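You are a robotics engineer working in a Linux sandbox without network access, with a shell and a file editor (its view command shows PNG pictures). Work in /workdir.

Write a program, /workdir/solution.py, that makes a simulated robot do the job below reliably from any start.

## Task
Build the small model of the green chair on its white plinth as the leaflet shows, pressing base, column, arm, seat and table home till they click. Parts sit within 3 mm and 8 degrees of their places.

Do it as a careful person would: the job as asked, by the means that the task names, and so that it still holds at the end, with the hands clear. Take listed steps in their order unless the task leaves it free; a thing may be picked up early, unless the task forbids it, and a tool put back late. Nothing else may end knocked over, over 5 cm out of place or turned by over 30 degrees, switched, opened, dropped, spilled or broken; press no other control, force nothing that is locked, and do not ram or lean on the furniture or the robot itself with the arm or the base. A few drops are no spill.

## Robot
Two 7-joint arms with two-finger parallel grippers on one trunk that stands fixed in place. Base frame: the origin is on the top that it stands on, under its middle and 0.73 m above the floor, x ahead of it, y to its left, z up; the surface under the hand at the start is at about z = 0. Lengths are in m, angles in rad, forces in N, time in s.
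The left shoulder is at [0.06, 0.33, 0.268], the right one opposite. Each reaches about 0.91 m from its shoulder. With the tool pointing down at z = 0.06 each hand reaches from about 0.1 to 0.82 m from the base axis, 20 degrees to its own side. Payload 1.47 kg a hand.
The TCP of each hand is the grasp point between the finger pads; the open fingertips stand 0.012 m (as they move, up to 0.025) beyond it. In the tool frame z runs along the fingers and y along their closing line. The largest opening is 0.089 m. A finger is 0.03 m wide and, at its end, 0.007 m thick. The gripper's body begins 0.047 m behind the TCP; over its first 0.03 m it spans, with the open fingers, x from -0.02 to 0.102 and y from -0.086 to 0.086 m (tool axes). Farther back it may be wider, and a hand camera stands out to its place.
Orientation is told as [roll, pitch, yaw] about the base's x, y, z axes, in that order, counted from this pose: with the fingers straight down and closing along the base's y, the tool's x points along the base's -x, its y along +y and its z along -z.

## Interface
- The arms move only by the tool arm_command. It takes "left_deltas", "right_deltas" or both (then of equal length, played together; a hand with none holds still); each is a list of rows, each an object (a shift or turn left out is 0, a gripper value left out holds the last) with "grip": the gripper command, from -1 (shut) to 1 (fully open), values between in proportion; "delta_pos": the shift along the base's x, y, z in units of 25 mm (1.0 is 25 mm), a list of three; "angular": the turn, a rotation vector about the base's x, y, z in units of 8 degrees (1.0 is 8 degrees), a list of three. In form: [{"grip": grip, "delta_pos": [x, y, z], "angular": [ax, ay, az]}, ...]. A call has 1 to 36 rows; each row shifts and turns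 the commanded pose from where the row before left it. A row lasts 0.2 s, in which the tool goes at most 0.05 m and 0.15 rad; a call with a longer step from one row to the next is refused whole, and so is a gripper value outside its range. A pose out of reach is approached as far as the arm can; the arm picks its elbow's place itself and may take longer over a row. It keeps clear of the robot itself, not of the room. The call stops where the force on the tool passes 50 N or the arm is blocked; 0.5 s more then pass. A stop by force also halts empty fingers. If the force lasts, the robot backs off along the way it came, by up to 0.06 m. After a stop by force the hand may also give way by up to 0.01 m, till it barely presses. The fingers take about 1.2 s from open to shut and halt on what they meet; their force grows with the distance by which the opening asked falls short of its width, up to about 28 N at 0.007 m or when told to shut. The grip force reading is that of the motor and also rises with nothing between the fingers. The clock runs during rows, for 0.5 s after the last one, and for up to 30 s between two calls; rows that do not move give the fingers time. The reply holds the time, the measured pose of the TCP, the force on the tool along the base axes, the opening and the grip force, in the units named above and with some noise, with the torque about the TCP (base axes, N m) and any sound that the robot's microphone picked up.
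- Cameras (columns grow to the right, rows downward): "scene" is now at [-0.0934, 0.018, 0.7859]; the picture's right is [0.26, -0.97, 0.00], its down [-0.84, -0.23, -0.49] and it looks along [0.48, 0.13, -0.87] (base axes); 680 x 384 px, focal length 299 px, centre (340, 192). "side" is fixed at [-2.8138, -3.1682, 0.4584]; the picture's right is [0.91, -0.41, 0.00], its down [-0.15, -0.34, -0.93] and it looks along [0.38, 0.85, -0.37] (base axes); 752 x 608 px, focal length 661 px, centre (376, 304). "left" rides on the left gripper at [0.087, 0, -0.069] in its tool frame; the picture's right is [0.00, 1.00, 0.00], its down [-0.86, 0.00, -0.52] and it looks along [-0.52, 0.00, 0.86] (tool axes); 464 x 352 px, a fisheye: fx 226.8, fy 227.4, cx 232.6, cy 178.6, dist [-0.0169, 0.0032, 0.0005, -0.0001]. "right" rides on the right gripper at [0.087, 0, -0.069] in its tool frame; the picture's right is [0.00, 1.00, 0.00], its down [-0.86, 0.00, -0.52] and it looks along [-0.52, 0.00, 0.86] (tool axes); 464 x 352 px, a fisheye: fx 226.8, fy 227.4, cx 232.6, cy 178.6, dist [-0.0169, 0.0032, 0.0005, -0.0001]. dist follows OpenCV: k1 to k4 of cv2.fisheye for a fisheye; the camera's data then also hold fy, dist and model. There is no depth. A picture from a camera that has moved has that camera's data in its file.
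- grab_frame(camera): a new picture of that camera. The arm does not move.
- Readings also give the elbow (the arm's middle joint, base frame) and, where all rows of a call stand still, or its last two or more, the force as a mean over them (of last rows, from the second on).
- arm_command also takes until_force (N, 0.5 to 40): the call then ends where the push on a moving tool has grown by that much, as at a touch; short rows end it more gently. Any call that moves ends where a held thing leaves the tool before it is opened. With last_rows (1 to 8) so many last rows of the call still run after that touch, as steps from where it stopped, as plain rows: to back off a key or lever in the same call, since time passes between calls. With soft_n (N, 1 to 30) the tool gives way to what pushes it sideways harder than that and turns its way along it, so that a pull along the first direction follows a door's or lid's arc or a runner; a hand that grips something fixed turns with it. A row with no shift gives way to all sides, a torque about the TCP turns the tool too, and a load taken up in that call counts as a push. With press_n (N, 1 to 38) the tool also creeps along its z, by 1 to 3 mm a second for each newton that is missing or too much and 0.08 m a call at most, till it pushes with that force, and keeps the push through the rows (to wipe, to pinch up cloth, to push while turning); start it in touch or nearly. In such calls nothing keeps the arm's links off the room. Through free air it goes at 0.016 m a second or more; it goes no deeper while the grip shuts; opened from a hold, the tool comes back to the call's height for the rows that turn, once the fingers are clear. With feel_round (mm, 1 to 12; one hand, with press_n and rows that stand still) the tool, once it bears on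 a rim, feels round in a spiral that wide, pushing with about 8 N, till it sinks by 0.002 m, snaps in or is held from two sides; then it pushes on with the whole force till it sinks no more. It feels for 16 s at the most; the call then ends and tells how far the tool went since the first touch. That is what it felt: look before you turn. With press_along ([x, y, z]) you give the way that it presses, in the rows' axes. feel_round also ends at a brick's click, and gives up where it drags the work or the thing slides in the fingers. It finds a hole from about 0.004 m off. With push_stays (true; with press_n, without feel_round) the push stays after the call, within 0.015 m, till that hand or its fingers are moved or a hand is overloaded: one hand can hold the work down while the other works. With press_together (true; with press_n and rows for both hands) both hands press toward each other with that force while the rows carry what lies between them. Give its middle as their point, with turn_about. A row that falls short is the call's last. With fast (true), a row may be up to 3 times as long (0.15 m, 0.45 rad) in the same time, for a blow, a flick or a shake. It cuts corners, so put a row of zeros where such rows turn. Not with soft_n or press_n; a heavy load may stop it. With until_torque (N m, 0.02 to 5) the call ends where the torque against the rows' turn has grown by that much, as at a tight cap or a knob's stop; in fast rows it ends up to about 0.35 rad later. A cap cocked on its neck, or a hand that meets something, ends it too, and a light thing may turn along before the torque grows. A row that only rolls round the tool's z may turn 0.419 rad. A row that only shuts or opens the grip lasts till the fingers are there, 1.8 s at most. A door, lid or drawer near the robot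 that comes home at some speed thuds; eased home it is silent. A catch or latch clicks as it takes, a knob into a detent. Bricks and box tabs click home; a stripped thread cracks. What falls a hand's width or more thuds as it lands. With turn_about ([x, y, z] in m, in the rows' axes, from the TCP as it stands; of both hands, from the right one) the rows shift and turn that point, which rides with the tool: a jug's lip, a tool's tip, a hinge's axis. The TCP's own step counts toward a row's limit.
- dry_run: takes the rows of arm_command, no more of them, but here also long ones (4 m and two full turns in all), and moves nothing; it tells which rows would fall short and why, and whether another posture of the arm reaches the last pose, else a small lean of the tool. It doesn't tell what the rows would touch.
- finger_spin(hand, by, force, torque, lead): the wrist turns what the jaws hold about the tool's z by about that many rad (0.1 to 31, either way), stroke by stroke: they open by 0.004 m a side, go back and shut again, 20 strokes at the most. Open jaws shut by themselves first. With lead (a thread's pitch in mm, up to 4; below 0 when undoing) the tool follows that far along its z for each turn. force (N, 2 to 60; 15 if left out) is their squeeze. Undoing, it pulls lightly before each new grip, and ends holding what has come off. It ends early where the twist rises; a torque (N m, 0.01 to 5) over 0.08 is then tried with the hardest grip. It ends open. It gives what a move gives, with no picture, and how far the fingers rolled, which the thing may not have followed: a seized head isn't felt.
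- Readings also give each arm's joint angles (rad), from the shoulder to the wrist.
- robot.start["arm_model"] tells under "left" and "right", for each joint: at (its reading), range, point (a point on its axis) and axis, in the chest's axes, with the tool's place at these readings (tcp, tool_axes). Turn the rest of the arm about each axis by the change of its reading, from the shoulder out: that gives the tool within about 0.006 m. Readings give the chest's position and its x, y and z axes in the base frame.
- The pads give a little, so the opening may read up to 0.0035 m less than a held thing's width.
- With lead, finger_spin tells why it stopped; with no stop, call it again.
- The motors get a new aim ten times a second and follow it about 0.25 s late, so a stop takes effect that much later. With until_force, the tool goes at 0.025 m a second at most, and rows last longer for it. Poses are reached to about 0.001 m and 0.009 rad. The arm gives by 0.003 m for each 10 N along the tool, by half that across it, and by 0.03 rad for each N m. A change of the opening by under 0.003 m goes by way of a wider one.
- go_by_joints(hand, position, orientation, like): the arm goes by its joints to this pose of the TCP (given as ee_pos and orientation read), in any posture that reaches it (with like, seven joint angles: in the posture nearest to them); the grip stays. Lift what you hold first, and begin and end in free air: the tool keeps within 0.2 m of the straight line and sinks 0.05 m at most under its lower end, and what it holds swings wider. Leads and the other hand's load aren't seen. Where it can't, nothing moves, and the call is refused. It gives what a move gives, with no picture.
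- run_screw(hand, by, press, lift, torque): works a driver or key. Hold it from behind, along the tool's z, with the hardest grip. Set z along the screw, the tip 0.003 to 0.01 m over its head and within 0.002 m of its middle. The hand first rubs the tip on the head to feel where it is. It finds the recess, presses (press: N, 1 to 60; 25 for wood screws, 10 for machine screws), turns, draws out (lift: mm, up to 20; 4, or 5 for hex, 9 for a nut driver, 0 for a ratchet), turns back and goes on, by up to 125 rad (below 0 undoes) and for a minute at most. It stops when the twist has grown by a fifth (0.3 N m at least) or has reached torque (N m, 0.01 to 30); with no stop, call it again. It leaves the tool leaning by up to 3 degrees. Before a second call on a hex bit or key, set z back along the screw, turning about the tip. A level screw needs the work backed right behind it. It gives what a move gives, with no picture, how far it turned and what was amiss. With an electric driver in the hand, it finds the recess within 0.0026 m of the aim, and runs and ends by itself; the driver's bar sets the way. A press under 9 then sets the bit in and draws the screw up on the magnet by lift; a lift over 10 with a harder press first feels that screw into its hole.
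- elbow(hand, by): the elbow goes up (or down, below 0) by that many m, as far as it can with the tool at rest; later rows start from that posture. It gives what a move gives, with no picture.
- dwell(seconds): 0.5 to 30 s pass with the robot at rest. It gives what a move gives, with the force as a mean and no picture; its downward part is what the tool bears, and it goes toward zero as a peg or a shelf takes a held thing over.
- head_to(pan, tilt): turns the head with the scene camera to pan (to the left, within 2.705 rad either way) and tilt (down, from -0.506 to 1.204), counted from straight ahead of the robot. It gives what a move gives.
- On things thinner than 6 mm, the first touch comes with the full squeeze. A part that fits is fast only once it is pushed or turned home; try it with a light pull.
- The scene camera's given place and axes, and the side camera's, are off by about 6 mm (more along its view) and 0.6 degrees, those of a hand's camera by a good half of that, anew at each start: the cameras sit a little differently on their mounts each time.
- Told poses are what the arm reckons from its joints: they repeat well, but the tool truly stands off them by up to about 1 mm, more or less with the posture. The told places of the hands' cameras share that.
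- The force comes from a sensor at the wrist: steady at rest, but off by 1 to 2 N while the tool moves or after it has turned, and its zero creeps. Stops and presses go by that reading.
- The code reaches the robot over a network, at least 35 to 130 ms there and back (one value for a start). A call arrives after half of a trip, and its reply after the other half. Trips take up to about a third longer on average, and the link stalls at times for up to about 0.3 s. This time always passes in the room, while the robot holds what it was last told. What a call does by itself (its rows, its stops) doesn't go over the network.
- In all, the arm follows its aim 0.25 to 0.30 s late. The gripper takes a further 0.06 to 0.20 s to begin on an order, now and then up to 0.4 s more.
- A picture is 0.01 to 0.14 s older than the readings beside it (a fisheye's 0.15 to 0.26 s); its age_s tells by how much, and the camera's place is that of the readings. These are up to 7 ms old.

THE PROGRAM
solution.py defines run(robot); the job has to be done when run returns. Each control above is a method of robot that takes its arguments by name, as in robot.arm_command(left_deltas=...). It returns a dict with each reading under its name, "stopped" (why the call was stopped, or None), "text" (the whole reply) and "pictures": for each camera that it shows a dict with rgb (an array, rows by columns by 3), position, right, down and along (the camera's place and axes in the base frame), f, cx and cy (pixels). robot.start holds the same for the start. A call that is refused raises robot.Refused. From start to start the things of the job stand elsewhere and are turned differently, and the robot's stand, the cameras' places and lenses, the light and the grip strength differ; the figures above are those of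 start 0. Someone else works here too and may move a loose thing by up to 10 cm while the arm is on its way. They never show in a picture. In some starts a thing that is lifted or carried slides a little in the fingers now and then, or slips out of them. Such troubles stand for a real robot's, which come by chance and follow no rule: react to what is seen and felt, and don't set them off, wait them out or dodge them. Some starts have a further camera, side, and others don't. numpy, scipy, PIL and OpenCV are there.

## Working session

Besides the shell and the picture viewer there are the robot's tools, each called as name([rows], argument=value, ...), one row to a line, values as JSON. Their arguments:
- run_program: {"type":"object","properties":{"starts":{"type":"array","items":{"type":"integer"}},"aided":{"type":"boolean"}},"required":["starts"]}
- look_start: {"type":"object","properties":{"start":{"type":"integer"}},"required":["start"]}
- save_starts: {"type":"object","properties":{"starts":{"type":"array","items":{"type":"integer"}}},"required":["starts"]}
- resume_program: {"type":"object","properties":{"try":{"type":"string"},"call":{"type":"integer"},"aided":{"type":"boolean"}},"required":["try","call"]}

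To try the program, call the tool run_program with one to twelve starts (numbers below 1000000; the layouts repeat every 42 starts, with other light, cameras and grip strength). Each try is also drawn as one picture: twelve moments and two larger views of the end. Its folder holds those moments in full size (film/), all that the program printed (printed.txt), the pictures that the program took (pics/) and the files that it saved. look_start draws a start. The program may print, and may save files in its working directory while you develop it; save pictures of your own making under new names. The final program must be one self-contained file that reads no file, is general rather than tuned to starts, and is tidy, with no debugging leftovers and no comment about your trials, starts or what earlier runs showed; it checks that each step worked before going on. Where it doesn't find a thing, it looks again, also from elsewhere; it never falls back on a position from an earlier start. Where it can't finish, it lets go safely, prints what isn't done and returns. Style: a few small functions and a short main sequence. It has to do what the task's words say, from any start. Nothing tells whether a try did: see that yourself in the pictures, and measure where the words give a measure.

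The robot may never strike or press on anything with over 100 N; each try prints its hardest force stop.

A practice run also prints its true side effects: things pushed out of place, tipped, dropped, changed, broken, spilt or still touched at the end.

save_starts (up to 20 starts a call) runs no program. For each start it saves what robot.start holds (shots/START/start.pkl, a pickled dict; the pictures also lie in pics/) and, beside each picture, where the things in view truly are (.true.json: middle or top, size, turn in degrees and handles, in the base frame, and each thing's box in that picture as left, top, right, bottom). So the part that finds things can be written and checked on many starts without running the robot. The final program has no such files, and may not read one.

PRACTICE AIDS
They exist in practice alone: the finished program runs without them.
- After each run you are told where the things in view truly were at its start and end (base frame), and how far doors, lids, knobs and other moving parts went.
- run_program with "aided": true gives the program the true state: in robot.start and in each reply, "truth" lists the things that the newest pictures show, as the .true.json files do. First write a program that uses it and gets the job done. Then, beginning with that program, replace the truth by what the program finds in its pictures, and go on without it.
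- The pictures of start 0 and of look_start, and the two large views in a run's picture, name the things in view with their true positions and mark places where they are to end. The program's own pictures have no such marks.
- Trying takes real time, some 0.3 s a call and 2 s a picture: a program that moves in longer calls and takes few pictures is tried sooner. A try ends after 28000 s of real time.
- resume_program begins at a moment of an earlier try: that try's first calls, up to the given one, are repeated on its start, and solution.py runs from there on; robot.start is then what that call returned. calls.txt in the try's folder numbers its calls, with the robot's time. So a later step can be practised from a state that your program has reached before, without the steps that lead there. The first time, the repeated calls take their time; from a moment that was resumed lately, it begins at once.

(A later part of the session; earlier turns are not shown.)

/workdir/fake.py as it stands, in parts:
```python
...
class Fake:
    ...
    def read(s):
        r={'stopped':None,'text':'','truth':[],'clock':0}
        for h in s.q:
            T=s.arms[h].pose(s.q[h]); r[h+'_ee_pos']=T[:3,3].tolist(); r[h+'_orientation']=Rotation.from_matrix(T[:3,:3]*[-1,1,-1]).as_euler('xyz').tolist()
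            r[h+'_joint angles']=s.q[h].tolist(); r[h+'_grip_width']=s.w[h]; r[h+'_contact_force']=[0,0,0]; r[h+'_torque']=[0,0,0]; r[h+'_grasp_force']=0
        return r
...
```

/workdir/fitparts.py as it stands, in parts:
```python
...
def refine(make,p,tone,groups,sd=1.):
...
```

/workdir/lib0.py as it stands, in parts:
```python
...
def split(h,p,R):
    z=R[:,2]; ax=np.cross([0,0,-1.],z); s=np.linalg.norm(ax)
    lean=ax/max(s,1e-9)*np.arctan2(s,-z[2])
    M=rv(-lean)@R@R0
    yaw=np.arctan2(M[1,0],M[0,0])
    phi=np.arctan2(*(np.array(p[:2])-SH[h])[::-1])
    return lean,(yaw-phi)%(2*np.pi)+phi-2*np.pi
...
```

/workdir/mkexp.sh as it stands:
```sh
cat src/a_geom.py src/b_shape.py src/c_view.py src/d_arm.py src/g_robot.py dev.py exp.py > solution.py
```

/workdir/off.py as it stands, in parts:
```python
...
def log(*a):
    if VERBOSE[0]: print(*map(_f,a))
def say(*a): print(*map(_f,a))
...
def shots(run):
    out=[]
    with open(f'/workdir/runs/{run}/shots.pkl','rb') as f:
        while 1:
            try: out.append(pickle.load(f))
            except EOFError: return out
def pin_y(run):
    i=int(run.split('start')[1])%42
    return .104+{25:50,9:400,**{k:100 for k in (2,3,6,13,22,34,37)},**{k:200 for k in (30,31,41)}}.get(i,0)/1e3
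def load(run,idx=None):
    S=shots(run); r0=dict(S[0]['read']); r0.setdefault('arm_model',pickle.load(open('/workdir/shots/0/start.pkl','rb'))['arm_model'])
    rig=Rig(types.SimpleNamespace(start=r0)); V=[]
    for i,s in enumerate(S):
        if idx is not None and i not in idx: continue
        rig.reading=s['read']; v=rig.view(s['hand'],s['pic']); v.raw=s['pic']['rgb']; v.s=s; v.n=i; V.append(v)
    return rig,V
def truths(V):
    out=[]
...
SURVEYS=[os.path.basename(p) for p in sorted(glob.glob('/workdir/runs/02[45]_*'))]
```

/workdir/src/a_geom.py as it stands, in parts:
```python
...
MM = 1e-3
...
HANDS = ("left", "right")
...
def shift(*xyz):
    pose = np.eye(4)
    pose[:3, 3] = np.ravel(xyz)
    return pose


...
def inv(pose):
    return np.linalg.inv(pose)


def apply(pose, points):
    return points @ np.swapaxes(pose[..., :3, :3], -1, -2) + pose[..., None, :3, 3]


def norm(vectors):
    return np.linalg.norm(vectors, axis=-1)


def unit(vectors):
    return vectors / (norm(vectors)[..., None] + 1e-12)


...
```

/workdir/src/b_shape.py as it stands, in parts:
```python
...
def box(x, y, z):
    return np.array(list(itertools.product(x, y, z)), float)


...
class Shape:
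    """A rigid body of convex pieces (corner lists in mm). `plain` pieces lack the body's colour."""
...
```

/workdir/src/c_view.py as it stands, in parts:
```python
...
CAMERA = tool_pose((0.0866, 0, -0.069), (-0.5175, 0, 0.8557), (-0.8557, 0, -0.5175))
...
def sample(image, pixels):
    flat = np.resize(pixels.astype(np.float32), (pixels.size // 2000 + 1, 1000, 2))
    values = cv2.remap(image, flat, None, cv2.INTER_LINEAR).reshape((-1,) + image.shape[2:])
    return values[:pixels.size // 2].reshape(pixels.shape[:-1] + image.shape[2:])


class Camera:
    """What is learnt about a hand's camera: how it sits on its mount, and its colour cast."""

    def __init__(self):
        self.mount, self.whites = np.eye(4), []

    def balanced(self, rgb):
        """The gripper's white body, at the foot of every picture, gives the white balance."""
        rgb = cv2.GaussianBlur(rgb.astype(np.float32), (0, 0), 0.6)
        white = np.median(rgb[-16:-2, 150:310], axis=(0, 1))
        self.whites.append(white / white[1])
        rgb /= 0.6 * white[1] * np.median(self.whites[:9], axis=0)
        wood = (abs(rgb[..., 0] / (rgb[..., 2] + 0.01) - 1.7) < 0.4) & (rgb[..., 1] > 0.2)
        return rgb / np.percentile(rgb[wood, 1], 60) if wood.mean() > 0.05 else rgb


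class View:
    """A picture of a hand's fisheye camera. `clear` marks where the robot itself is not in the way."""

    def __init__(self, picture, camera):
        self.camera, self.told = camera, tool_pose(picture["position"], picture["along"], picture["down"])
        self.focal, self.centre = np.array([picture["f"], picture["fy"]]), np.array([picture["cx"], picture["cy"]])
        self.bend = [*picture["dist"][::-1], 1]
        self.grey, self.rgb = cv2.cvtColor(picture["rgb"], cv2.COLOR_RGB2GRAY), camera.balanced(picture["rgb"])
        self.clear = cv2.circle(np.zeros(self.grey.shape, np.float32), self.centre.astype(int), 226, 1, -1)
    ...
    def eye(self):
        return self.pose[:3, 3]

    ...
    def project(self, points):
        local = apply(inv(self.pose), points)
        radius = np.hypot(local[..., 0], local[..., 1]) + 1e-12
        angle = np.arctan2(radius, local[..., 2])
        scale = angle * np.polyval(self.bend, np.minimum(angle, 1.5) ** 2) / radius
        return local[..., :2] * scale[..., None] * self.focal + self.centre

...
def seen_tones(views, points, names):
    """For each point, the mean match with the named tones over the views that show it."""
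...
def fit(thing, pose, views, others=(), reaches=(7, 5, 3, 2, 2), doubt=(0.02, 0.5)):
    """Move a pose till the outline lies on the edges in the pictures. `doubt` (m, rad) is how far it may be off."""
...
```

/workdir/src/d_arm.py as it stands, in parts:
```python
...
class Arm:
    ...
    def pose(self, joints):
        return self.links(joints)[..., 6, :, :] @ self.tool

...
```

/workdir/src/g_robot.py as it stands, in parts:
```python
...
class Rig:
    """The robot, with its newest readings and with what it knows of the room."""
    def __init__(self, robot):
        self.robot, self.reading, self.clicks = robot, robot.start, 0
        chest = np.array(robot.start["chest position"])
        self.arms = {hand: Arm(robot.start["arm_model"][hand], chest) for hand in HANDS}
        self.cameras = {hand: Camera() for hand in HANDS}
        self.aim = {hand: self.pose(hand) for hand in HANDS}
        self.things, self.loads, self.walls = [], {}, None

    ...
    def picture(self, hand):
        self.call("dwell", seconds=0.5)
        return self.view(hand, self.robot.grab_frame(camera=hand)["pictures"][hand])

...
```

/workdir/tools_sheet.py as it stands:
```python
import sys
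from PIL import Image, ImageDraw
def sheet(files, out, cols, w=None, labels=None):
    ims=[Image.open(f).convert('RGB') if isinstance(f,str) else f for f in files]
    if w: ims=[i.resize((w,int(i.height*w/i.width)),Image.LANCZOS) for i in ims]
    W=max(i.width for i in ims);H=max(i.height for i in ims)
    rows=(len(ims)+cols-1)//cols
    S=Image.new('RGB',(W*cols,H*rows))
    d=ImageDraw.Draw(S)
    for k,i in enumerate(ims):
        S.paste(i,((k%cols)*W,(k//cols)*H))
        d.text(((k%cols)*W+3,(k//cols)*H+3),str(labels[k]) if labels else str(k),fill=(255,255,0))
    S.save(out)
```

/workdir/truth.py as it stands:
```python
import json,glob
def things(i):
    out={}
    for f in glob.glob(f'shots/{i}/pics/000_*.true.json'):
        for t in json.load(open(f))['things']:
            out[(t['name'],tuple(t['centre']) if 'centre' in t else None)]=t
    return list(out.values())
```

View /workdir/tmp/s.png

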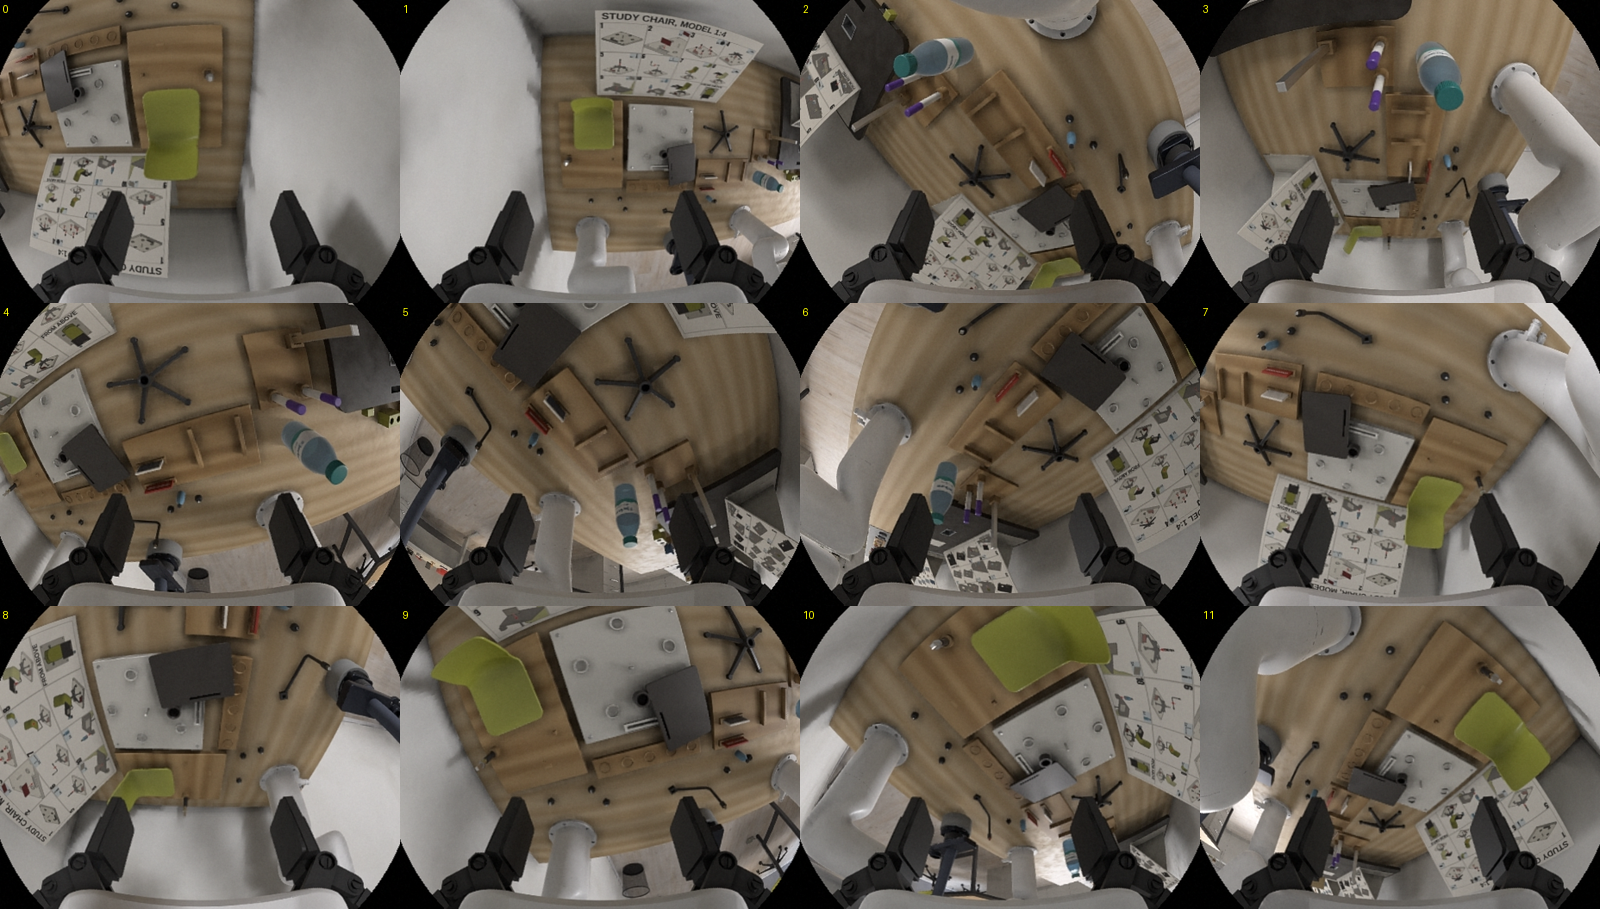

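```bash
cd /workdir
cat > tmp/a.py <<'E'
import sys; sys.path.insert(0,'.')
from off import *
ims=[]
for run in ['024_start5','024_start9','025_start30']:
    S=shots(run)
    for h in ['right']:
        A=np.array([s['pic']['rgb'] for s in S if s['hand']==h]); m=np.percentile(A,75,axis=0)[205:352,70:394]
        p=[s['pic'] for s in S if s['hand']==h][0]; print(p['f'],p['fy'],p['cx'],p['cy'],p['dist'],[s['read'][h+'_grip_width'] for s in S][:8])
        ims.append(Image.fromarray(cv2.resize((255*(m/200).clip(0,1)**.6).astype(np.uint8),None,fx=3,fy=3,interpolation=cv2.INTER_CUBIC)))
sheet(ims,'tmp/s.png',1)
E
python tmp/a.py
```

```text
226.8 227.4 232.6 178.6 [-0.02  0.    0.   -0.  ] [0.0888, 0.0888, 0.0888, 0.0888, 0.0888, 0.0888, 0.0888, 0.0888]
226.8 227.4 232.6 178.6 [-0.02  0.    0.   -0.  ] [0.0887, 0.0887, 0.0887, 0.0887, 0.0887, 0.0887, 0.0887, 0.0887]
226.8 227.4 232.6 178.6 [-0.02  0.    0.   -0.  ] [0.0888, 0.0888, 0.0888, 0.0888, 0.0888, 0.0888, 0.0888, 0.0888]
```

View /workdir/tmp/s.png

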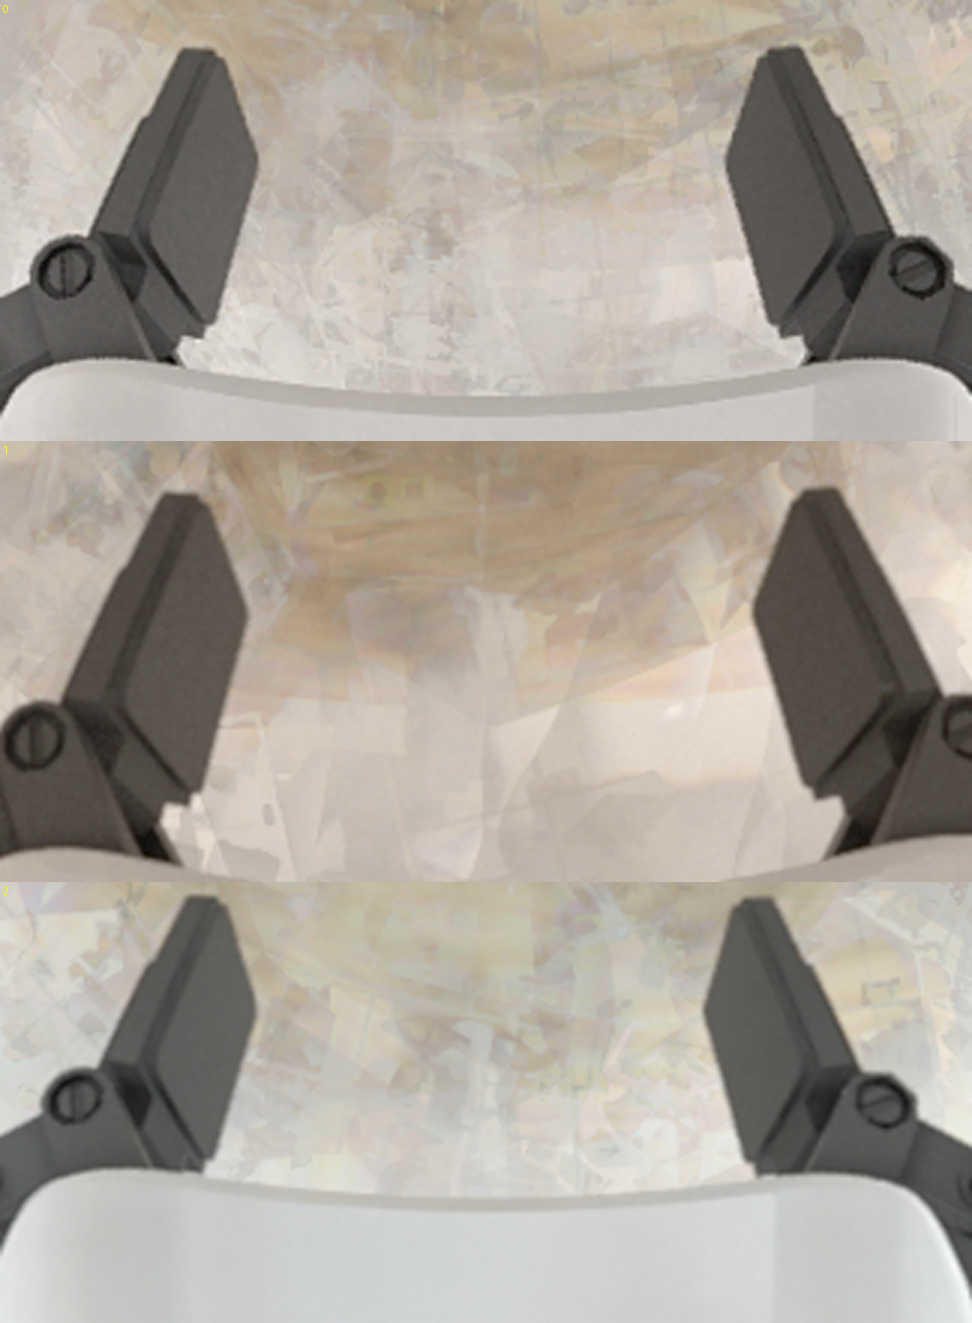

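```bash
cd /workdir; cat > tmp/a.py <<'E'
import sys; sys.path.insert(0,'.')
from off import *
import fitparts as F
NS=types.SimpleNamespace
def pads(x0,x1,y0,y1,tip,y2):
    f=[box((x0,x1),(y0,y1),(-26,tip)),box((x0,x1),(y0,y2),(-26,1))]
    return Shape(f+[p*[1,-1,1] for p in f],spacing=2)
G=[];W=[]
for run in SURVEYS:
    rig,V=load(run); M=pickle.load(open(f'tmp/{run}.mount','rb'))
    for h in HANDS:
        rig.cameras[h].mount=M[h]; U=[v for v in V if v.camera is rig.cameras[h]]; v=U[0]
        first=v.rgb; v.rgb=np.percentile([u.rgb for u in U],75,axis=0).astype(np.float32); v.raw=np.percentile([u.raw for u in U],75,axis=0).astype(np.uint8)
        rig.reading=v.s['read']; v.told=inv(rig.pose(h))@v.told; v.clear[:]=1; v.first=first; G.append((np.eye(4),[v],(.00002,1e-5),1))
say(G[0][1][0].told,CAMERA)
pickle.dump([(g[1][0].__dict__) for g in G],open('tmp/pads.pkl','wb'))
import io,contextlib
o=io.StringIO()
with contextlib.redirect_stdout(o): ims=F.refine(pads,(-15,15,44.5,51,12,53),'dark',G,sd=3)
print(o.getvalue().split('\n')[0]); p=list(eval(o.getvalue().split('\n')[0][5:]).values())
th=NS(shape=pads(*p),tone='dark'); E=[];E2=[]
for g in G:
    v=g[1][0]; T=fit(th,np.eye(4),[v],doubt=(.01,1e-5)); E.append(T[:3,3]*1e3)
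    m=v.camera.mount; c=apply(inv(v.pose)@T,th.shape.middle[None])[0]; v.camera.mount=np.eye(4); v.rgb=v.first
    T=fit(th,np.eye(4),[v],reaches=(16,12,7,4,2,2),doubt=(.01,1e-5)); E2.append((apply(inv(v.pose)@T,th.shape.middle[None])[0]-c)*1e3)
E=np.array(E);E2=np.array(E2); print(E.T,E.mean(0),E.std(0)); print(E2.T)
sheet(ims[:3],'tmp/s.png',3)
E
python tmp/a.py
```

```text
<[85.7, -0.3, -69.8] [-24.4, -24.4, 87.6]> <[86.6, 0.0, -69.0] [-24.4, -24.4, 87.6]>
pads {'x0': -15.9, 'x1': 13.7, 'y0': 45.1, 'y1': 52.8, 'tip': 12.7, 'y2': 53.7}
[[-0.75  0.42  0.68  0.47  0.49 -0.18  1.04  0.02  0.24  0.12  1.04 -0.12  0.36  0.1  -0.65  0.44  0.04  0.71 -0.89  0.51  0.56 -0.45 -0.79 -0.25  1.1   0.47 -0.06 -0.15]
 [ 0.4   0.49 -0.11  0.81  0.43  0.37 -0.05  0.68  1.36 -0.04  0.95  0.36  0.23  0.59  0.17  0.22  0.27  0.2   0.48  0.42  1.43  0.48  0.95  0.09  0.43  0.8   1.41  0.35]
 [-2.1  -0.76 -0.76 -0.43 -2.32 -0.77 -1.63 -1.33 -2.53 -0.32 -1.   -1.01 -2.17 -0.36 -1.55 -0.97 -1.43 -0.22 -2.05 -0.78 -2.43 -1.1  -1.32 -0.54 -1.15 -0.37 -2.73 -1.14]] [ 0.16  0.51 -1.26] [0.54 0.41 0.72]
[[ 0.06  0.08 -0.23 -0.02 -0.01  0.1  -0.02  0.22  0.15 -0.15 -0.07  0.09 -0.34  0.07 -0.19 -0.22 -0.16 -0.17  0.15 -0.1  -0.13 -0.1   0.07 -0.18 -0.09 -0.02  0.07  0.  ]
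 [ 0.05 -0.28 -0.09 -0.06 -0.    0.02 -0.03 -0.45  0.1  -0.02  0.04 -0.   -0.34 -0.02  0.06  0.    0.11  0.06 -0.83  0.06  0.34 -0.02 -0.07 -1.34  0.03 -0.03 -0.68  0.  ]
 [-0.08  0.51  0.1   0.07 -0.04 -0.05 -0.04  0.77 -0.23 -0.15 -0.08 -0.06  0.61 -0.1  -0.09 -0.13 -0.01 -0.07  1.38 -0.21 -0.13 -0.13 -0.02  2.27 -0.08 -0.08  1.19 -0.09]]
```

```bash
cd /workdir; sed -i "s/rig.reading=v.s\['read'\]; v.told=inv(rig.pose(h))@v.told;/REL=[(setattr(rig,'reading',u.s['read']),inv(CAMERA)@inv(rig.pose(h))@u.told)[1] for u in U]; W.append([np.r_[r[:3,3]*1e3,rotvec(r)\/DEG] for r in REL]); v.told=CAMERA;/; s/^say(G\[0\].*/W=np.array(W); print(W[::2,0].mean(0),W[1::2,0].mean(0),W[:,0].std(0),W[:,1:].mean((0,1)),W[:,1:].std((0,1)))/" tmp/a.py; python tmp/a.py
```

```text
[-0.02  0.27 -0.51  0.01  0.01  0.01] [-0.05 -0.23  0.06  0.03 -0.    0.01] [0.39 0.48 0.36 0.03 0.05 0.05] [ 0.01  0.   -0.19  0.03 -0.    0.  ] [0.39 0.4  0.39 0.05 0.06 0.06]
pads {'x0': -15.4, 'x1': 13.5, 'y0': 44.9, 'y1': 52.8, 'tip': 12.3, 'y2': 53.7}
[[ 0.2   0.22  0.51  0.21  0.47 -0.12  0.13  0.03  0.38  0.2   0.35 -0.21  0.17 -0.15  0.1   0.28  0.27  0.38 -0.2   0.12  0.07 -0.26  0.03 -0.53  0.41  0.28  0.27  0.15]
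 [ 0.88  0.85  0.47  0.61  0.7   0.39  0.2   0.5   0.7   0.53  0.67  0.35  0.66  0.24  0.68  0.74  0.73  0.35  0.7   0.49  0.88  0.46  0.5   0.29  0.27  0.26  0.65  0.53]
 [-1.31 -1.2  -0.43 -0.87 -1.61 -0.97 -1.35 -1.44 -1.59 -0.55 -0.56 -1.05 -1.7  -0.62 -1.1  -1.43 -0.93 -0.4  -1.4  -0.94 -1.94 -1.15 -0.99 -0.63 -0.66 -0.54 -1.98 -0.97]] [ 0.13  0.55 -1.08] [0.24 0.2  0.44]
[[ 0.06  0.07 -0.24 -0.01 -0.01  0.09 -0.02  0.24  0.15 -0.15 -0.07  0.09 -0.33  0.09 -0.2  -0.23 -0.15 -0.16  0.19 -0.09 -0.09 -0.1   0.07 -0.22 -0.09 -0.01  0.04 -0.01]
 [ 0.08 -0.57 -0.12 -0.19  0.01  0.01 -0.04 -0.6   0.15 -0.    0.1   0.05 -0.3  -0.05  0.13 -0.    0.2   0.08 -0.94  0.1   0.27  0.03 -0.04 -1.54  0.05 -0.03 -0.49 -0.03]
 [-0.13  1.03  0.13  0.23 -0.07 -0.03 -0.05  0.95 -0.24 -0.18 -0.24 -0.12  0.54 -0.06 -0.16 -0.14 -0.17 -0.13  1.56 -0.29 -0.18 -0.18 -0.04  2.62 -0.05  0.01  0.94 -0.15]]
```

View /workdir/tmp/s.png

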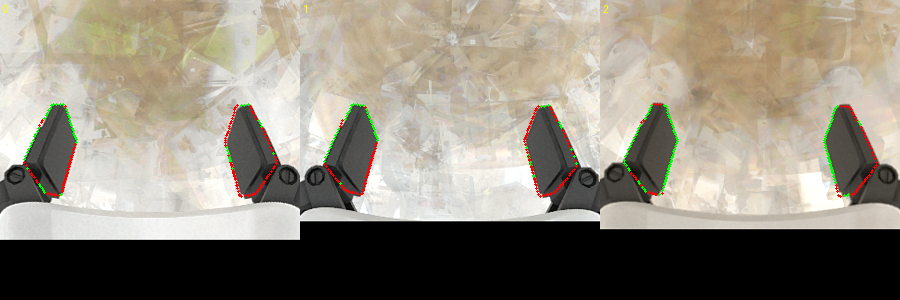

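```bash
cd /workdir; cat > tmp/a.py <<'E'
import sys; sys.path.insert(0,'.')
from off import *
def lr(c): return np.r_[np.log(c[0]/c[1]),np.log(c[2]/c[1]),np.log(c[1])]
R=[];PV=[]
for run in SURVEYS:
    rig,V=load(run); M=pickle.load(open(f'tmp/{run}.mount','rb')); y=pin_y(run)
    g=lambda x,yy,z: np.array([(a,b+y,z) for a in np.linspace(*x,20) for b in np.linspace(*yy,20)])
    for h in HANDS:
        rig.cameras[h].mount=M[h]; U=[v for v in V if v.camera is rig.cameras[h]]; row=[]; pv=[]
        for P in (g((.31,.5),(-.1,.1),.016),g((.08,.5),(-.4,.38),0)):
            c=[sample(v.raw,v.project(P))[sample(v.clear,v.project(P))>.9] for v in U]; row.append(lr(np.median(np.concatenate(c),0))); pv.append(np.std([lr(np.median(k,0)) for k in c if len(k)>100],0))
        P=np.array([(x,s*.0447,z) for x in np.linspace(-.008,.008,12) for z in np.linspace(-.018,.004,12) for s in (1,-1)])
        c=[sample(v.raw,v.project(apply(v.told@inv(CAMERA),P))).mean(0) for v in U]; row.append(lr(np.median(c,0))); pv.append(np.std([lr(k) for k in c],0))
        R.append(row); PV.append(pv)
R=np.array(R); print('plinth',R[:,0].mean(0),R[:,0].std(0),R[:,0].min(0),R[:,0].max(0))
for n,k,j in (('bench-plinth',1,0),('pad-plinth',2,0),('bench-pad',1,2)): d=R[:,k]-R[:,j]; print(n,d.mean(0),d.std(0),d.min(0),d.max(0))
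print(np.mean(PV,0))
E
python tmp/a.py
```

```text
plinth [ 0.03 -0.12  4.75] [0.03 0.14 0.15] [-0.04 -0.75  4.44] [0.1  0.   5.04]
bench-plinth [ 0.13 -0.21 -0.34] [0.02 0.11 0.06] [ 0.1  -0.32 -0.43] [ 0.17  0.33 -0.2 ]
pad-plinth [ 0.02  0.04 -1.19] [0.02 0.11 0.09] [-0.01 -0.06 -1.32] [ 0.07  0.56 -0.97]
bench-pad [ 0.11 -0.26  0.85] [0.01 0.03 0.06] [ 0.09 -0.31  0.7 ] [ 0.13 -0.21  1.  ]
[[0.   0.07 0.07]
 [0.01 0.03 0.06]
 [0.01 0.02 0.12]]
```

```bash
cd /workdir; python - <<'E'
p='src/c_view.py'; s=open(p).read()
a=s.index('class Camera:'); b=s.index('class View:')
s=s[:a]+'''class Camera:
    """How a hand's camera sits on its mount, and its colour cast. The open, dark grey pads give a first measure."""

    def __init__(self, picture):
        self.mount, self.white = np.eye(4), np.full(3, np.median(picture["rgb"]), np.float32)
        view = View(picture, self)
        view.told = CAMERA
        pad = box((-15.4, 13.5), (44.9, 53), (-26, 11.5))
        pads = Thing("pads", Shape([pad, pad * [1, -1, 1]]), "dark")
        error = fit(pads, np.eye(4), [view], reaches=(16, 12, 7, 4, 2, 2), doubt=(0.01, 1e-5))
        self.mount = inv(CAMERA) @ inv(error) @ CAMERA
        faces = box(np.arange(-8, 8), (-45, 45), np.arange(-18, 4)) * MM
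        self.white = sample(picture["rgb"], view.project(faces)).mean(0) * [2.3, 2.35, 2.3]

    def balanced(self, rgb):
        """A picture without colour cast, in which the bench's brightness is 1."""
        rgb = cv2.GaussianBlur((rgb / self.white).astype(np.float32), (0, 0), 0.6)
        wood = (abs(rgb[..., 0] / (rgb[..., 2] + 0.01) - 1.7) < 0.4) & (rgb[..., 1] > 0.2)
        return rgb / np.percentile(rgb[wood, 1], 60) if wood.mean() > 0.05 else rgb


'''+s[b:]
open(p,'w').write(s)
p='src/g_robot.py'; s=open(p).read()
s=s.replace("Camera() for hand",'Camera(robot.start["pictures"][hand]) for hand'); open(p,'w').write(s)
p='off.py'; s=open(p).read()
s=s.replace("    rig=Rig(types","    r0['pictures']={s['hand']:s['pic'] for s in S[:2]}\n    rig=Rig(types")
s=s.replace("    return rig,V\n","""    if os.path.exists(f'/workdir/tmp/{run}.mount'):
        for h,m in pickle.load(open(f'/workdir/tmp/{run}.mount','rb')).items(): rig.cameras[h].mount=m
    return rig,V
""")
open(p,'w').write(s)
E
cat > src/e_parts.py <<'E'


# ---------------------------------------------------------------- the kit

class Thing:
    """Something on the bench, with the tone that tells it from the rest. Its pose is None till it is found."""

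    def __init__(self, name, shape, tone, pose=None):
        self.name, self.shape, self.tone, self.pose = name, shape, tone, pose

    def points(self):
        return apply(self.pose, self.shape.points)
E
cat > tmp/a.py <<'E'
import sys; sys.path.insert(0,'.')
from off import *
ims=[]
for run in sys.argv[1:]:
    rig,V=load(run); y=pin_y(run); t=time.time()
    P=np.moveaxis(np.mgrid[.8:0:-.004,y+.45:y-.6:-.004,0:.1:.006],0,-1)
    N=['dark','green','red','blue','white','wood','oak']; T=dict(zip(N,seen_tones(V,P,N))); print(time.time()-t,P.shape)
    f=lambda a: Image.fromarray(cv2.resize((a.clip(0,1)*255).astype(np.uint8),None,fx=1.5,fy=1.5)).convert('RGB')
    ims+=[f(T['dark'].max(2)),f(np.dstack([T[k].max(2) for k in('red','green','blue')])),f(np.dstack([T['wood'][...,0],T['white'][...,3],T['white'][...,3]])),f(T['oak'][...,2]*1.3)]
sheet(ims,'tmp/s.png',4)
E
python tmp/a.py 024_start5 024_start9 025_start25 025_start36
```

```text
4.271175861358643 (200, 263, 17, 3)
3.0106494426727295 (200, 263, 17, 3)
2.9883882999420166 (200, 263, 17, 3)
3.037442922592163 (200, 263, 17, 3)
```

View /workdir/tmp/s.png

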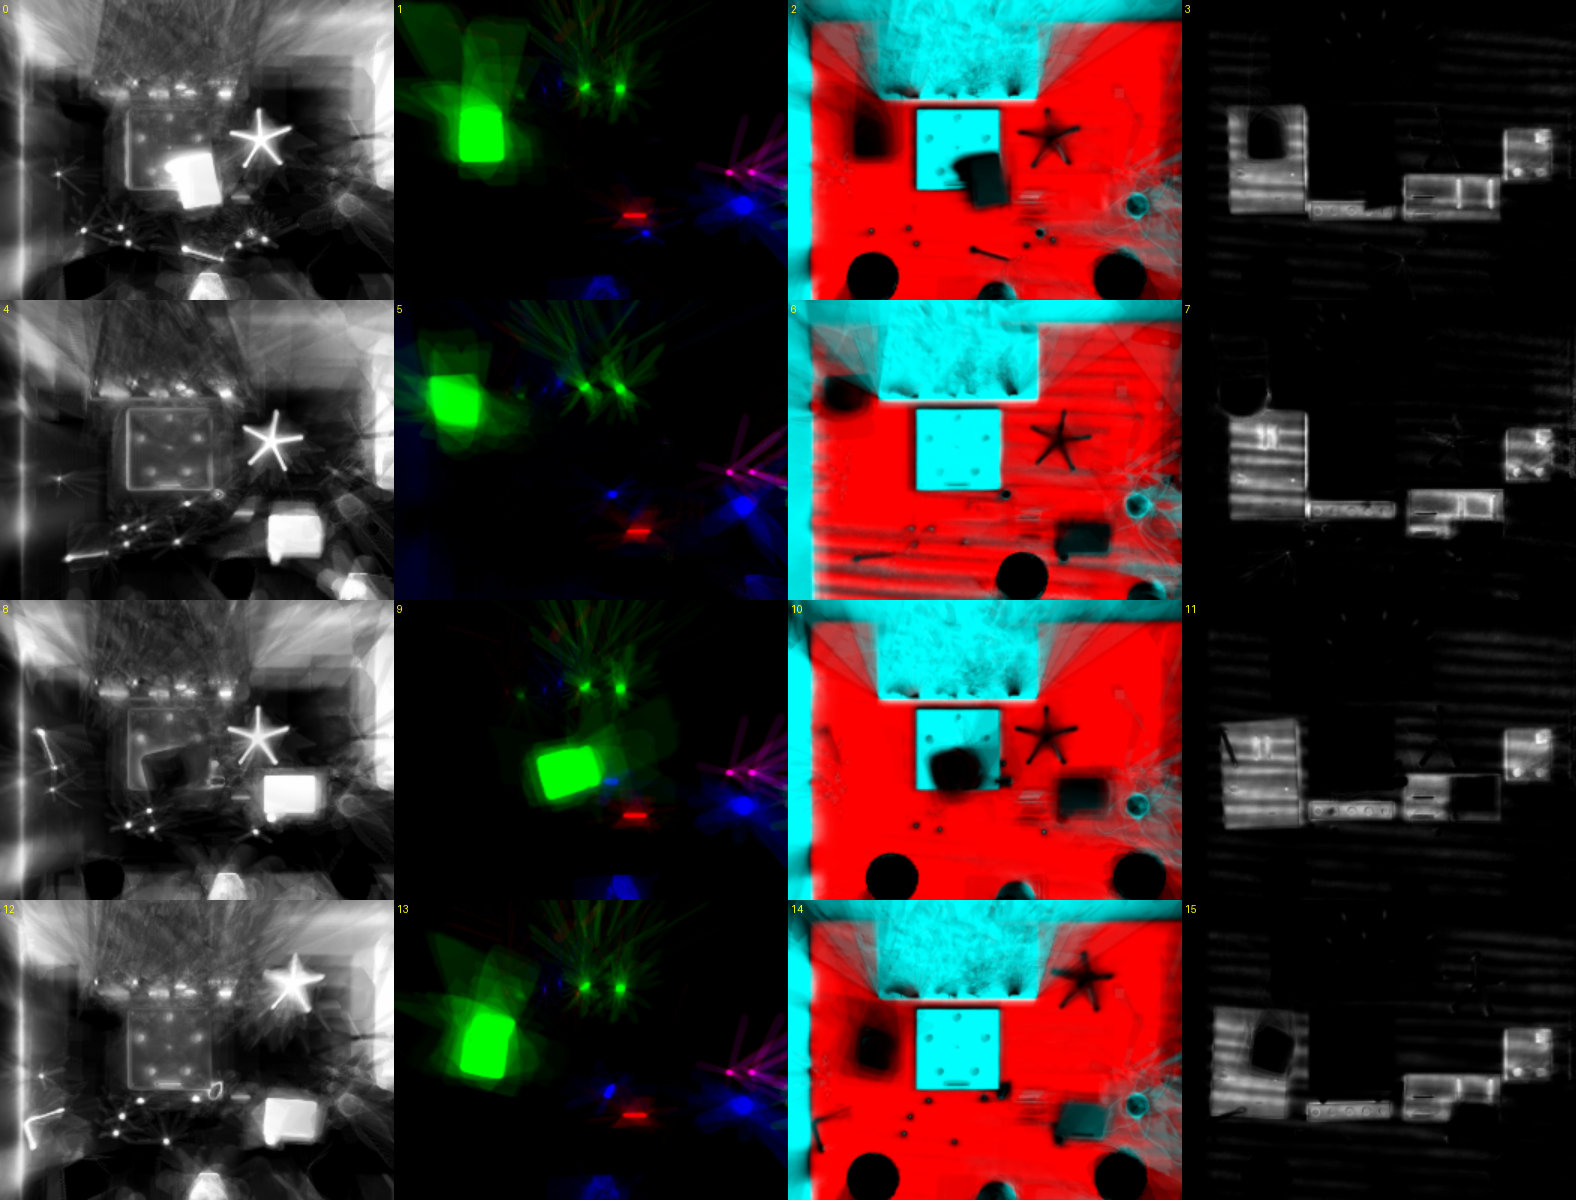

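```bash
cd /workdir; cat > tmp/a.py <<'E'
import sys; sys.path.insert(0,'.')
from off import *
def mosaic(V,T,z,hx,hy,res=.0005):
    P=apply(T,np.moveaxis(np.mgrid[hx:-hx:-res,hy:-hy:-res,z:z+.001:1],0,-1)[:,:,0]); a=0;w=1e-9
    for v in V:
        uv=v.project(P); k=(sample(v.clear,uv)*(-unit(P-v.eye)[...,2])**8/norm(P-v.eye)**4)[...,None]; a=a+k*sample(v.rgb,uv); w=w+k
    im=(255*(a/w/1.7).clip(0,1)).astype(np.uint8)
    for m in range(-140,141,20):
        cv2.putText(im,str(m),(int((hy-m*MM)/res)-8,10),0,.35,(0,0,255)); cv2.putText(im,str(m),(0,int((hx-m*MM)/res)+3),0,.35,(0,0,255))
        for n in range(-140,141,20): cv2.circle(im,(int((hy-m*MM)/res),int((hx-n*MM)/res)),1,(0,0,255),-1)
    return Image.fromarray(im)
ims=[mosaic(load('025_start13')[1],shift(.246,-.069,0),.022,.08,.145),mosaic(load('025_start23')[1],shift(.361,.349,0),.022,.155,.115)]
sheet(ims,'tmp/s.png',2)
E
python tmp/a.py; python -c "
from truth import *
print({t['name']:t['size'] for t in things(0)})"
```

```text
{'model castor': [0.016, 0.016, 0.022], 'model tablet': [0.053, 0.004, 0.035], 'model bottle': [0.018, 0.018, 0.045], 'model sign': [0.06, 0.004, 0.03], 'model star base': [0.164, 0.157, 0.044], 'model column': [0.014, 0.014, 0.079], 'model swing arm': [0.074, 0.094, 0.089], 'model seat': [0.118, 0.151, 0.119], 'model table': [0.137, 0.127, 0.016], 'leaflet': [0.42, 0.193, 0.265], 'model parts board': [0.2, 0.285, 0.028], 'castor strip': [0.22, 0.044, 0.014]}
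```

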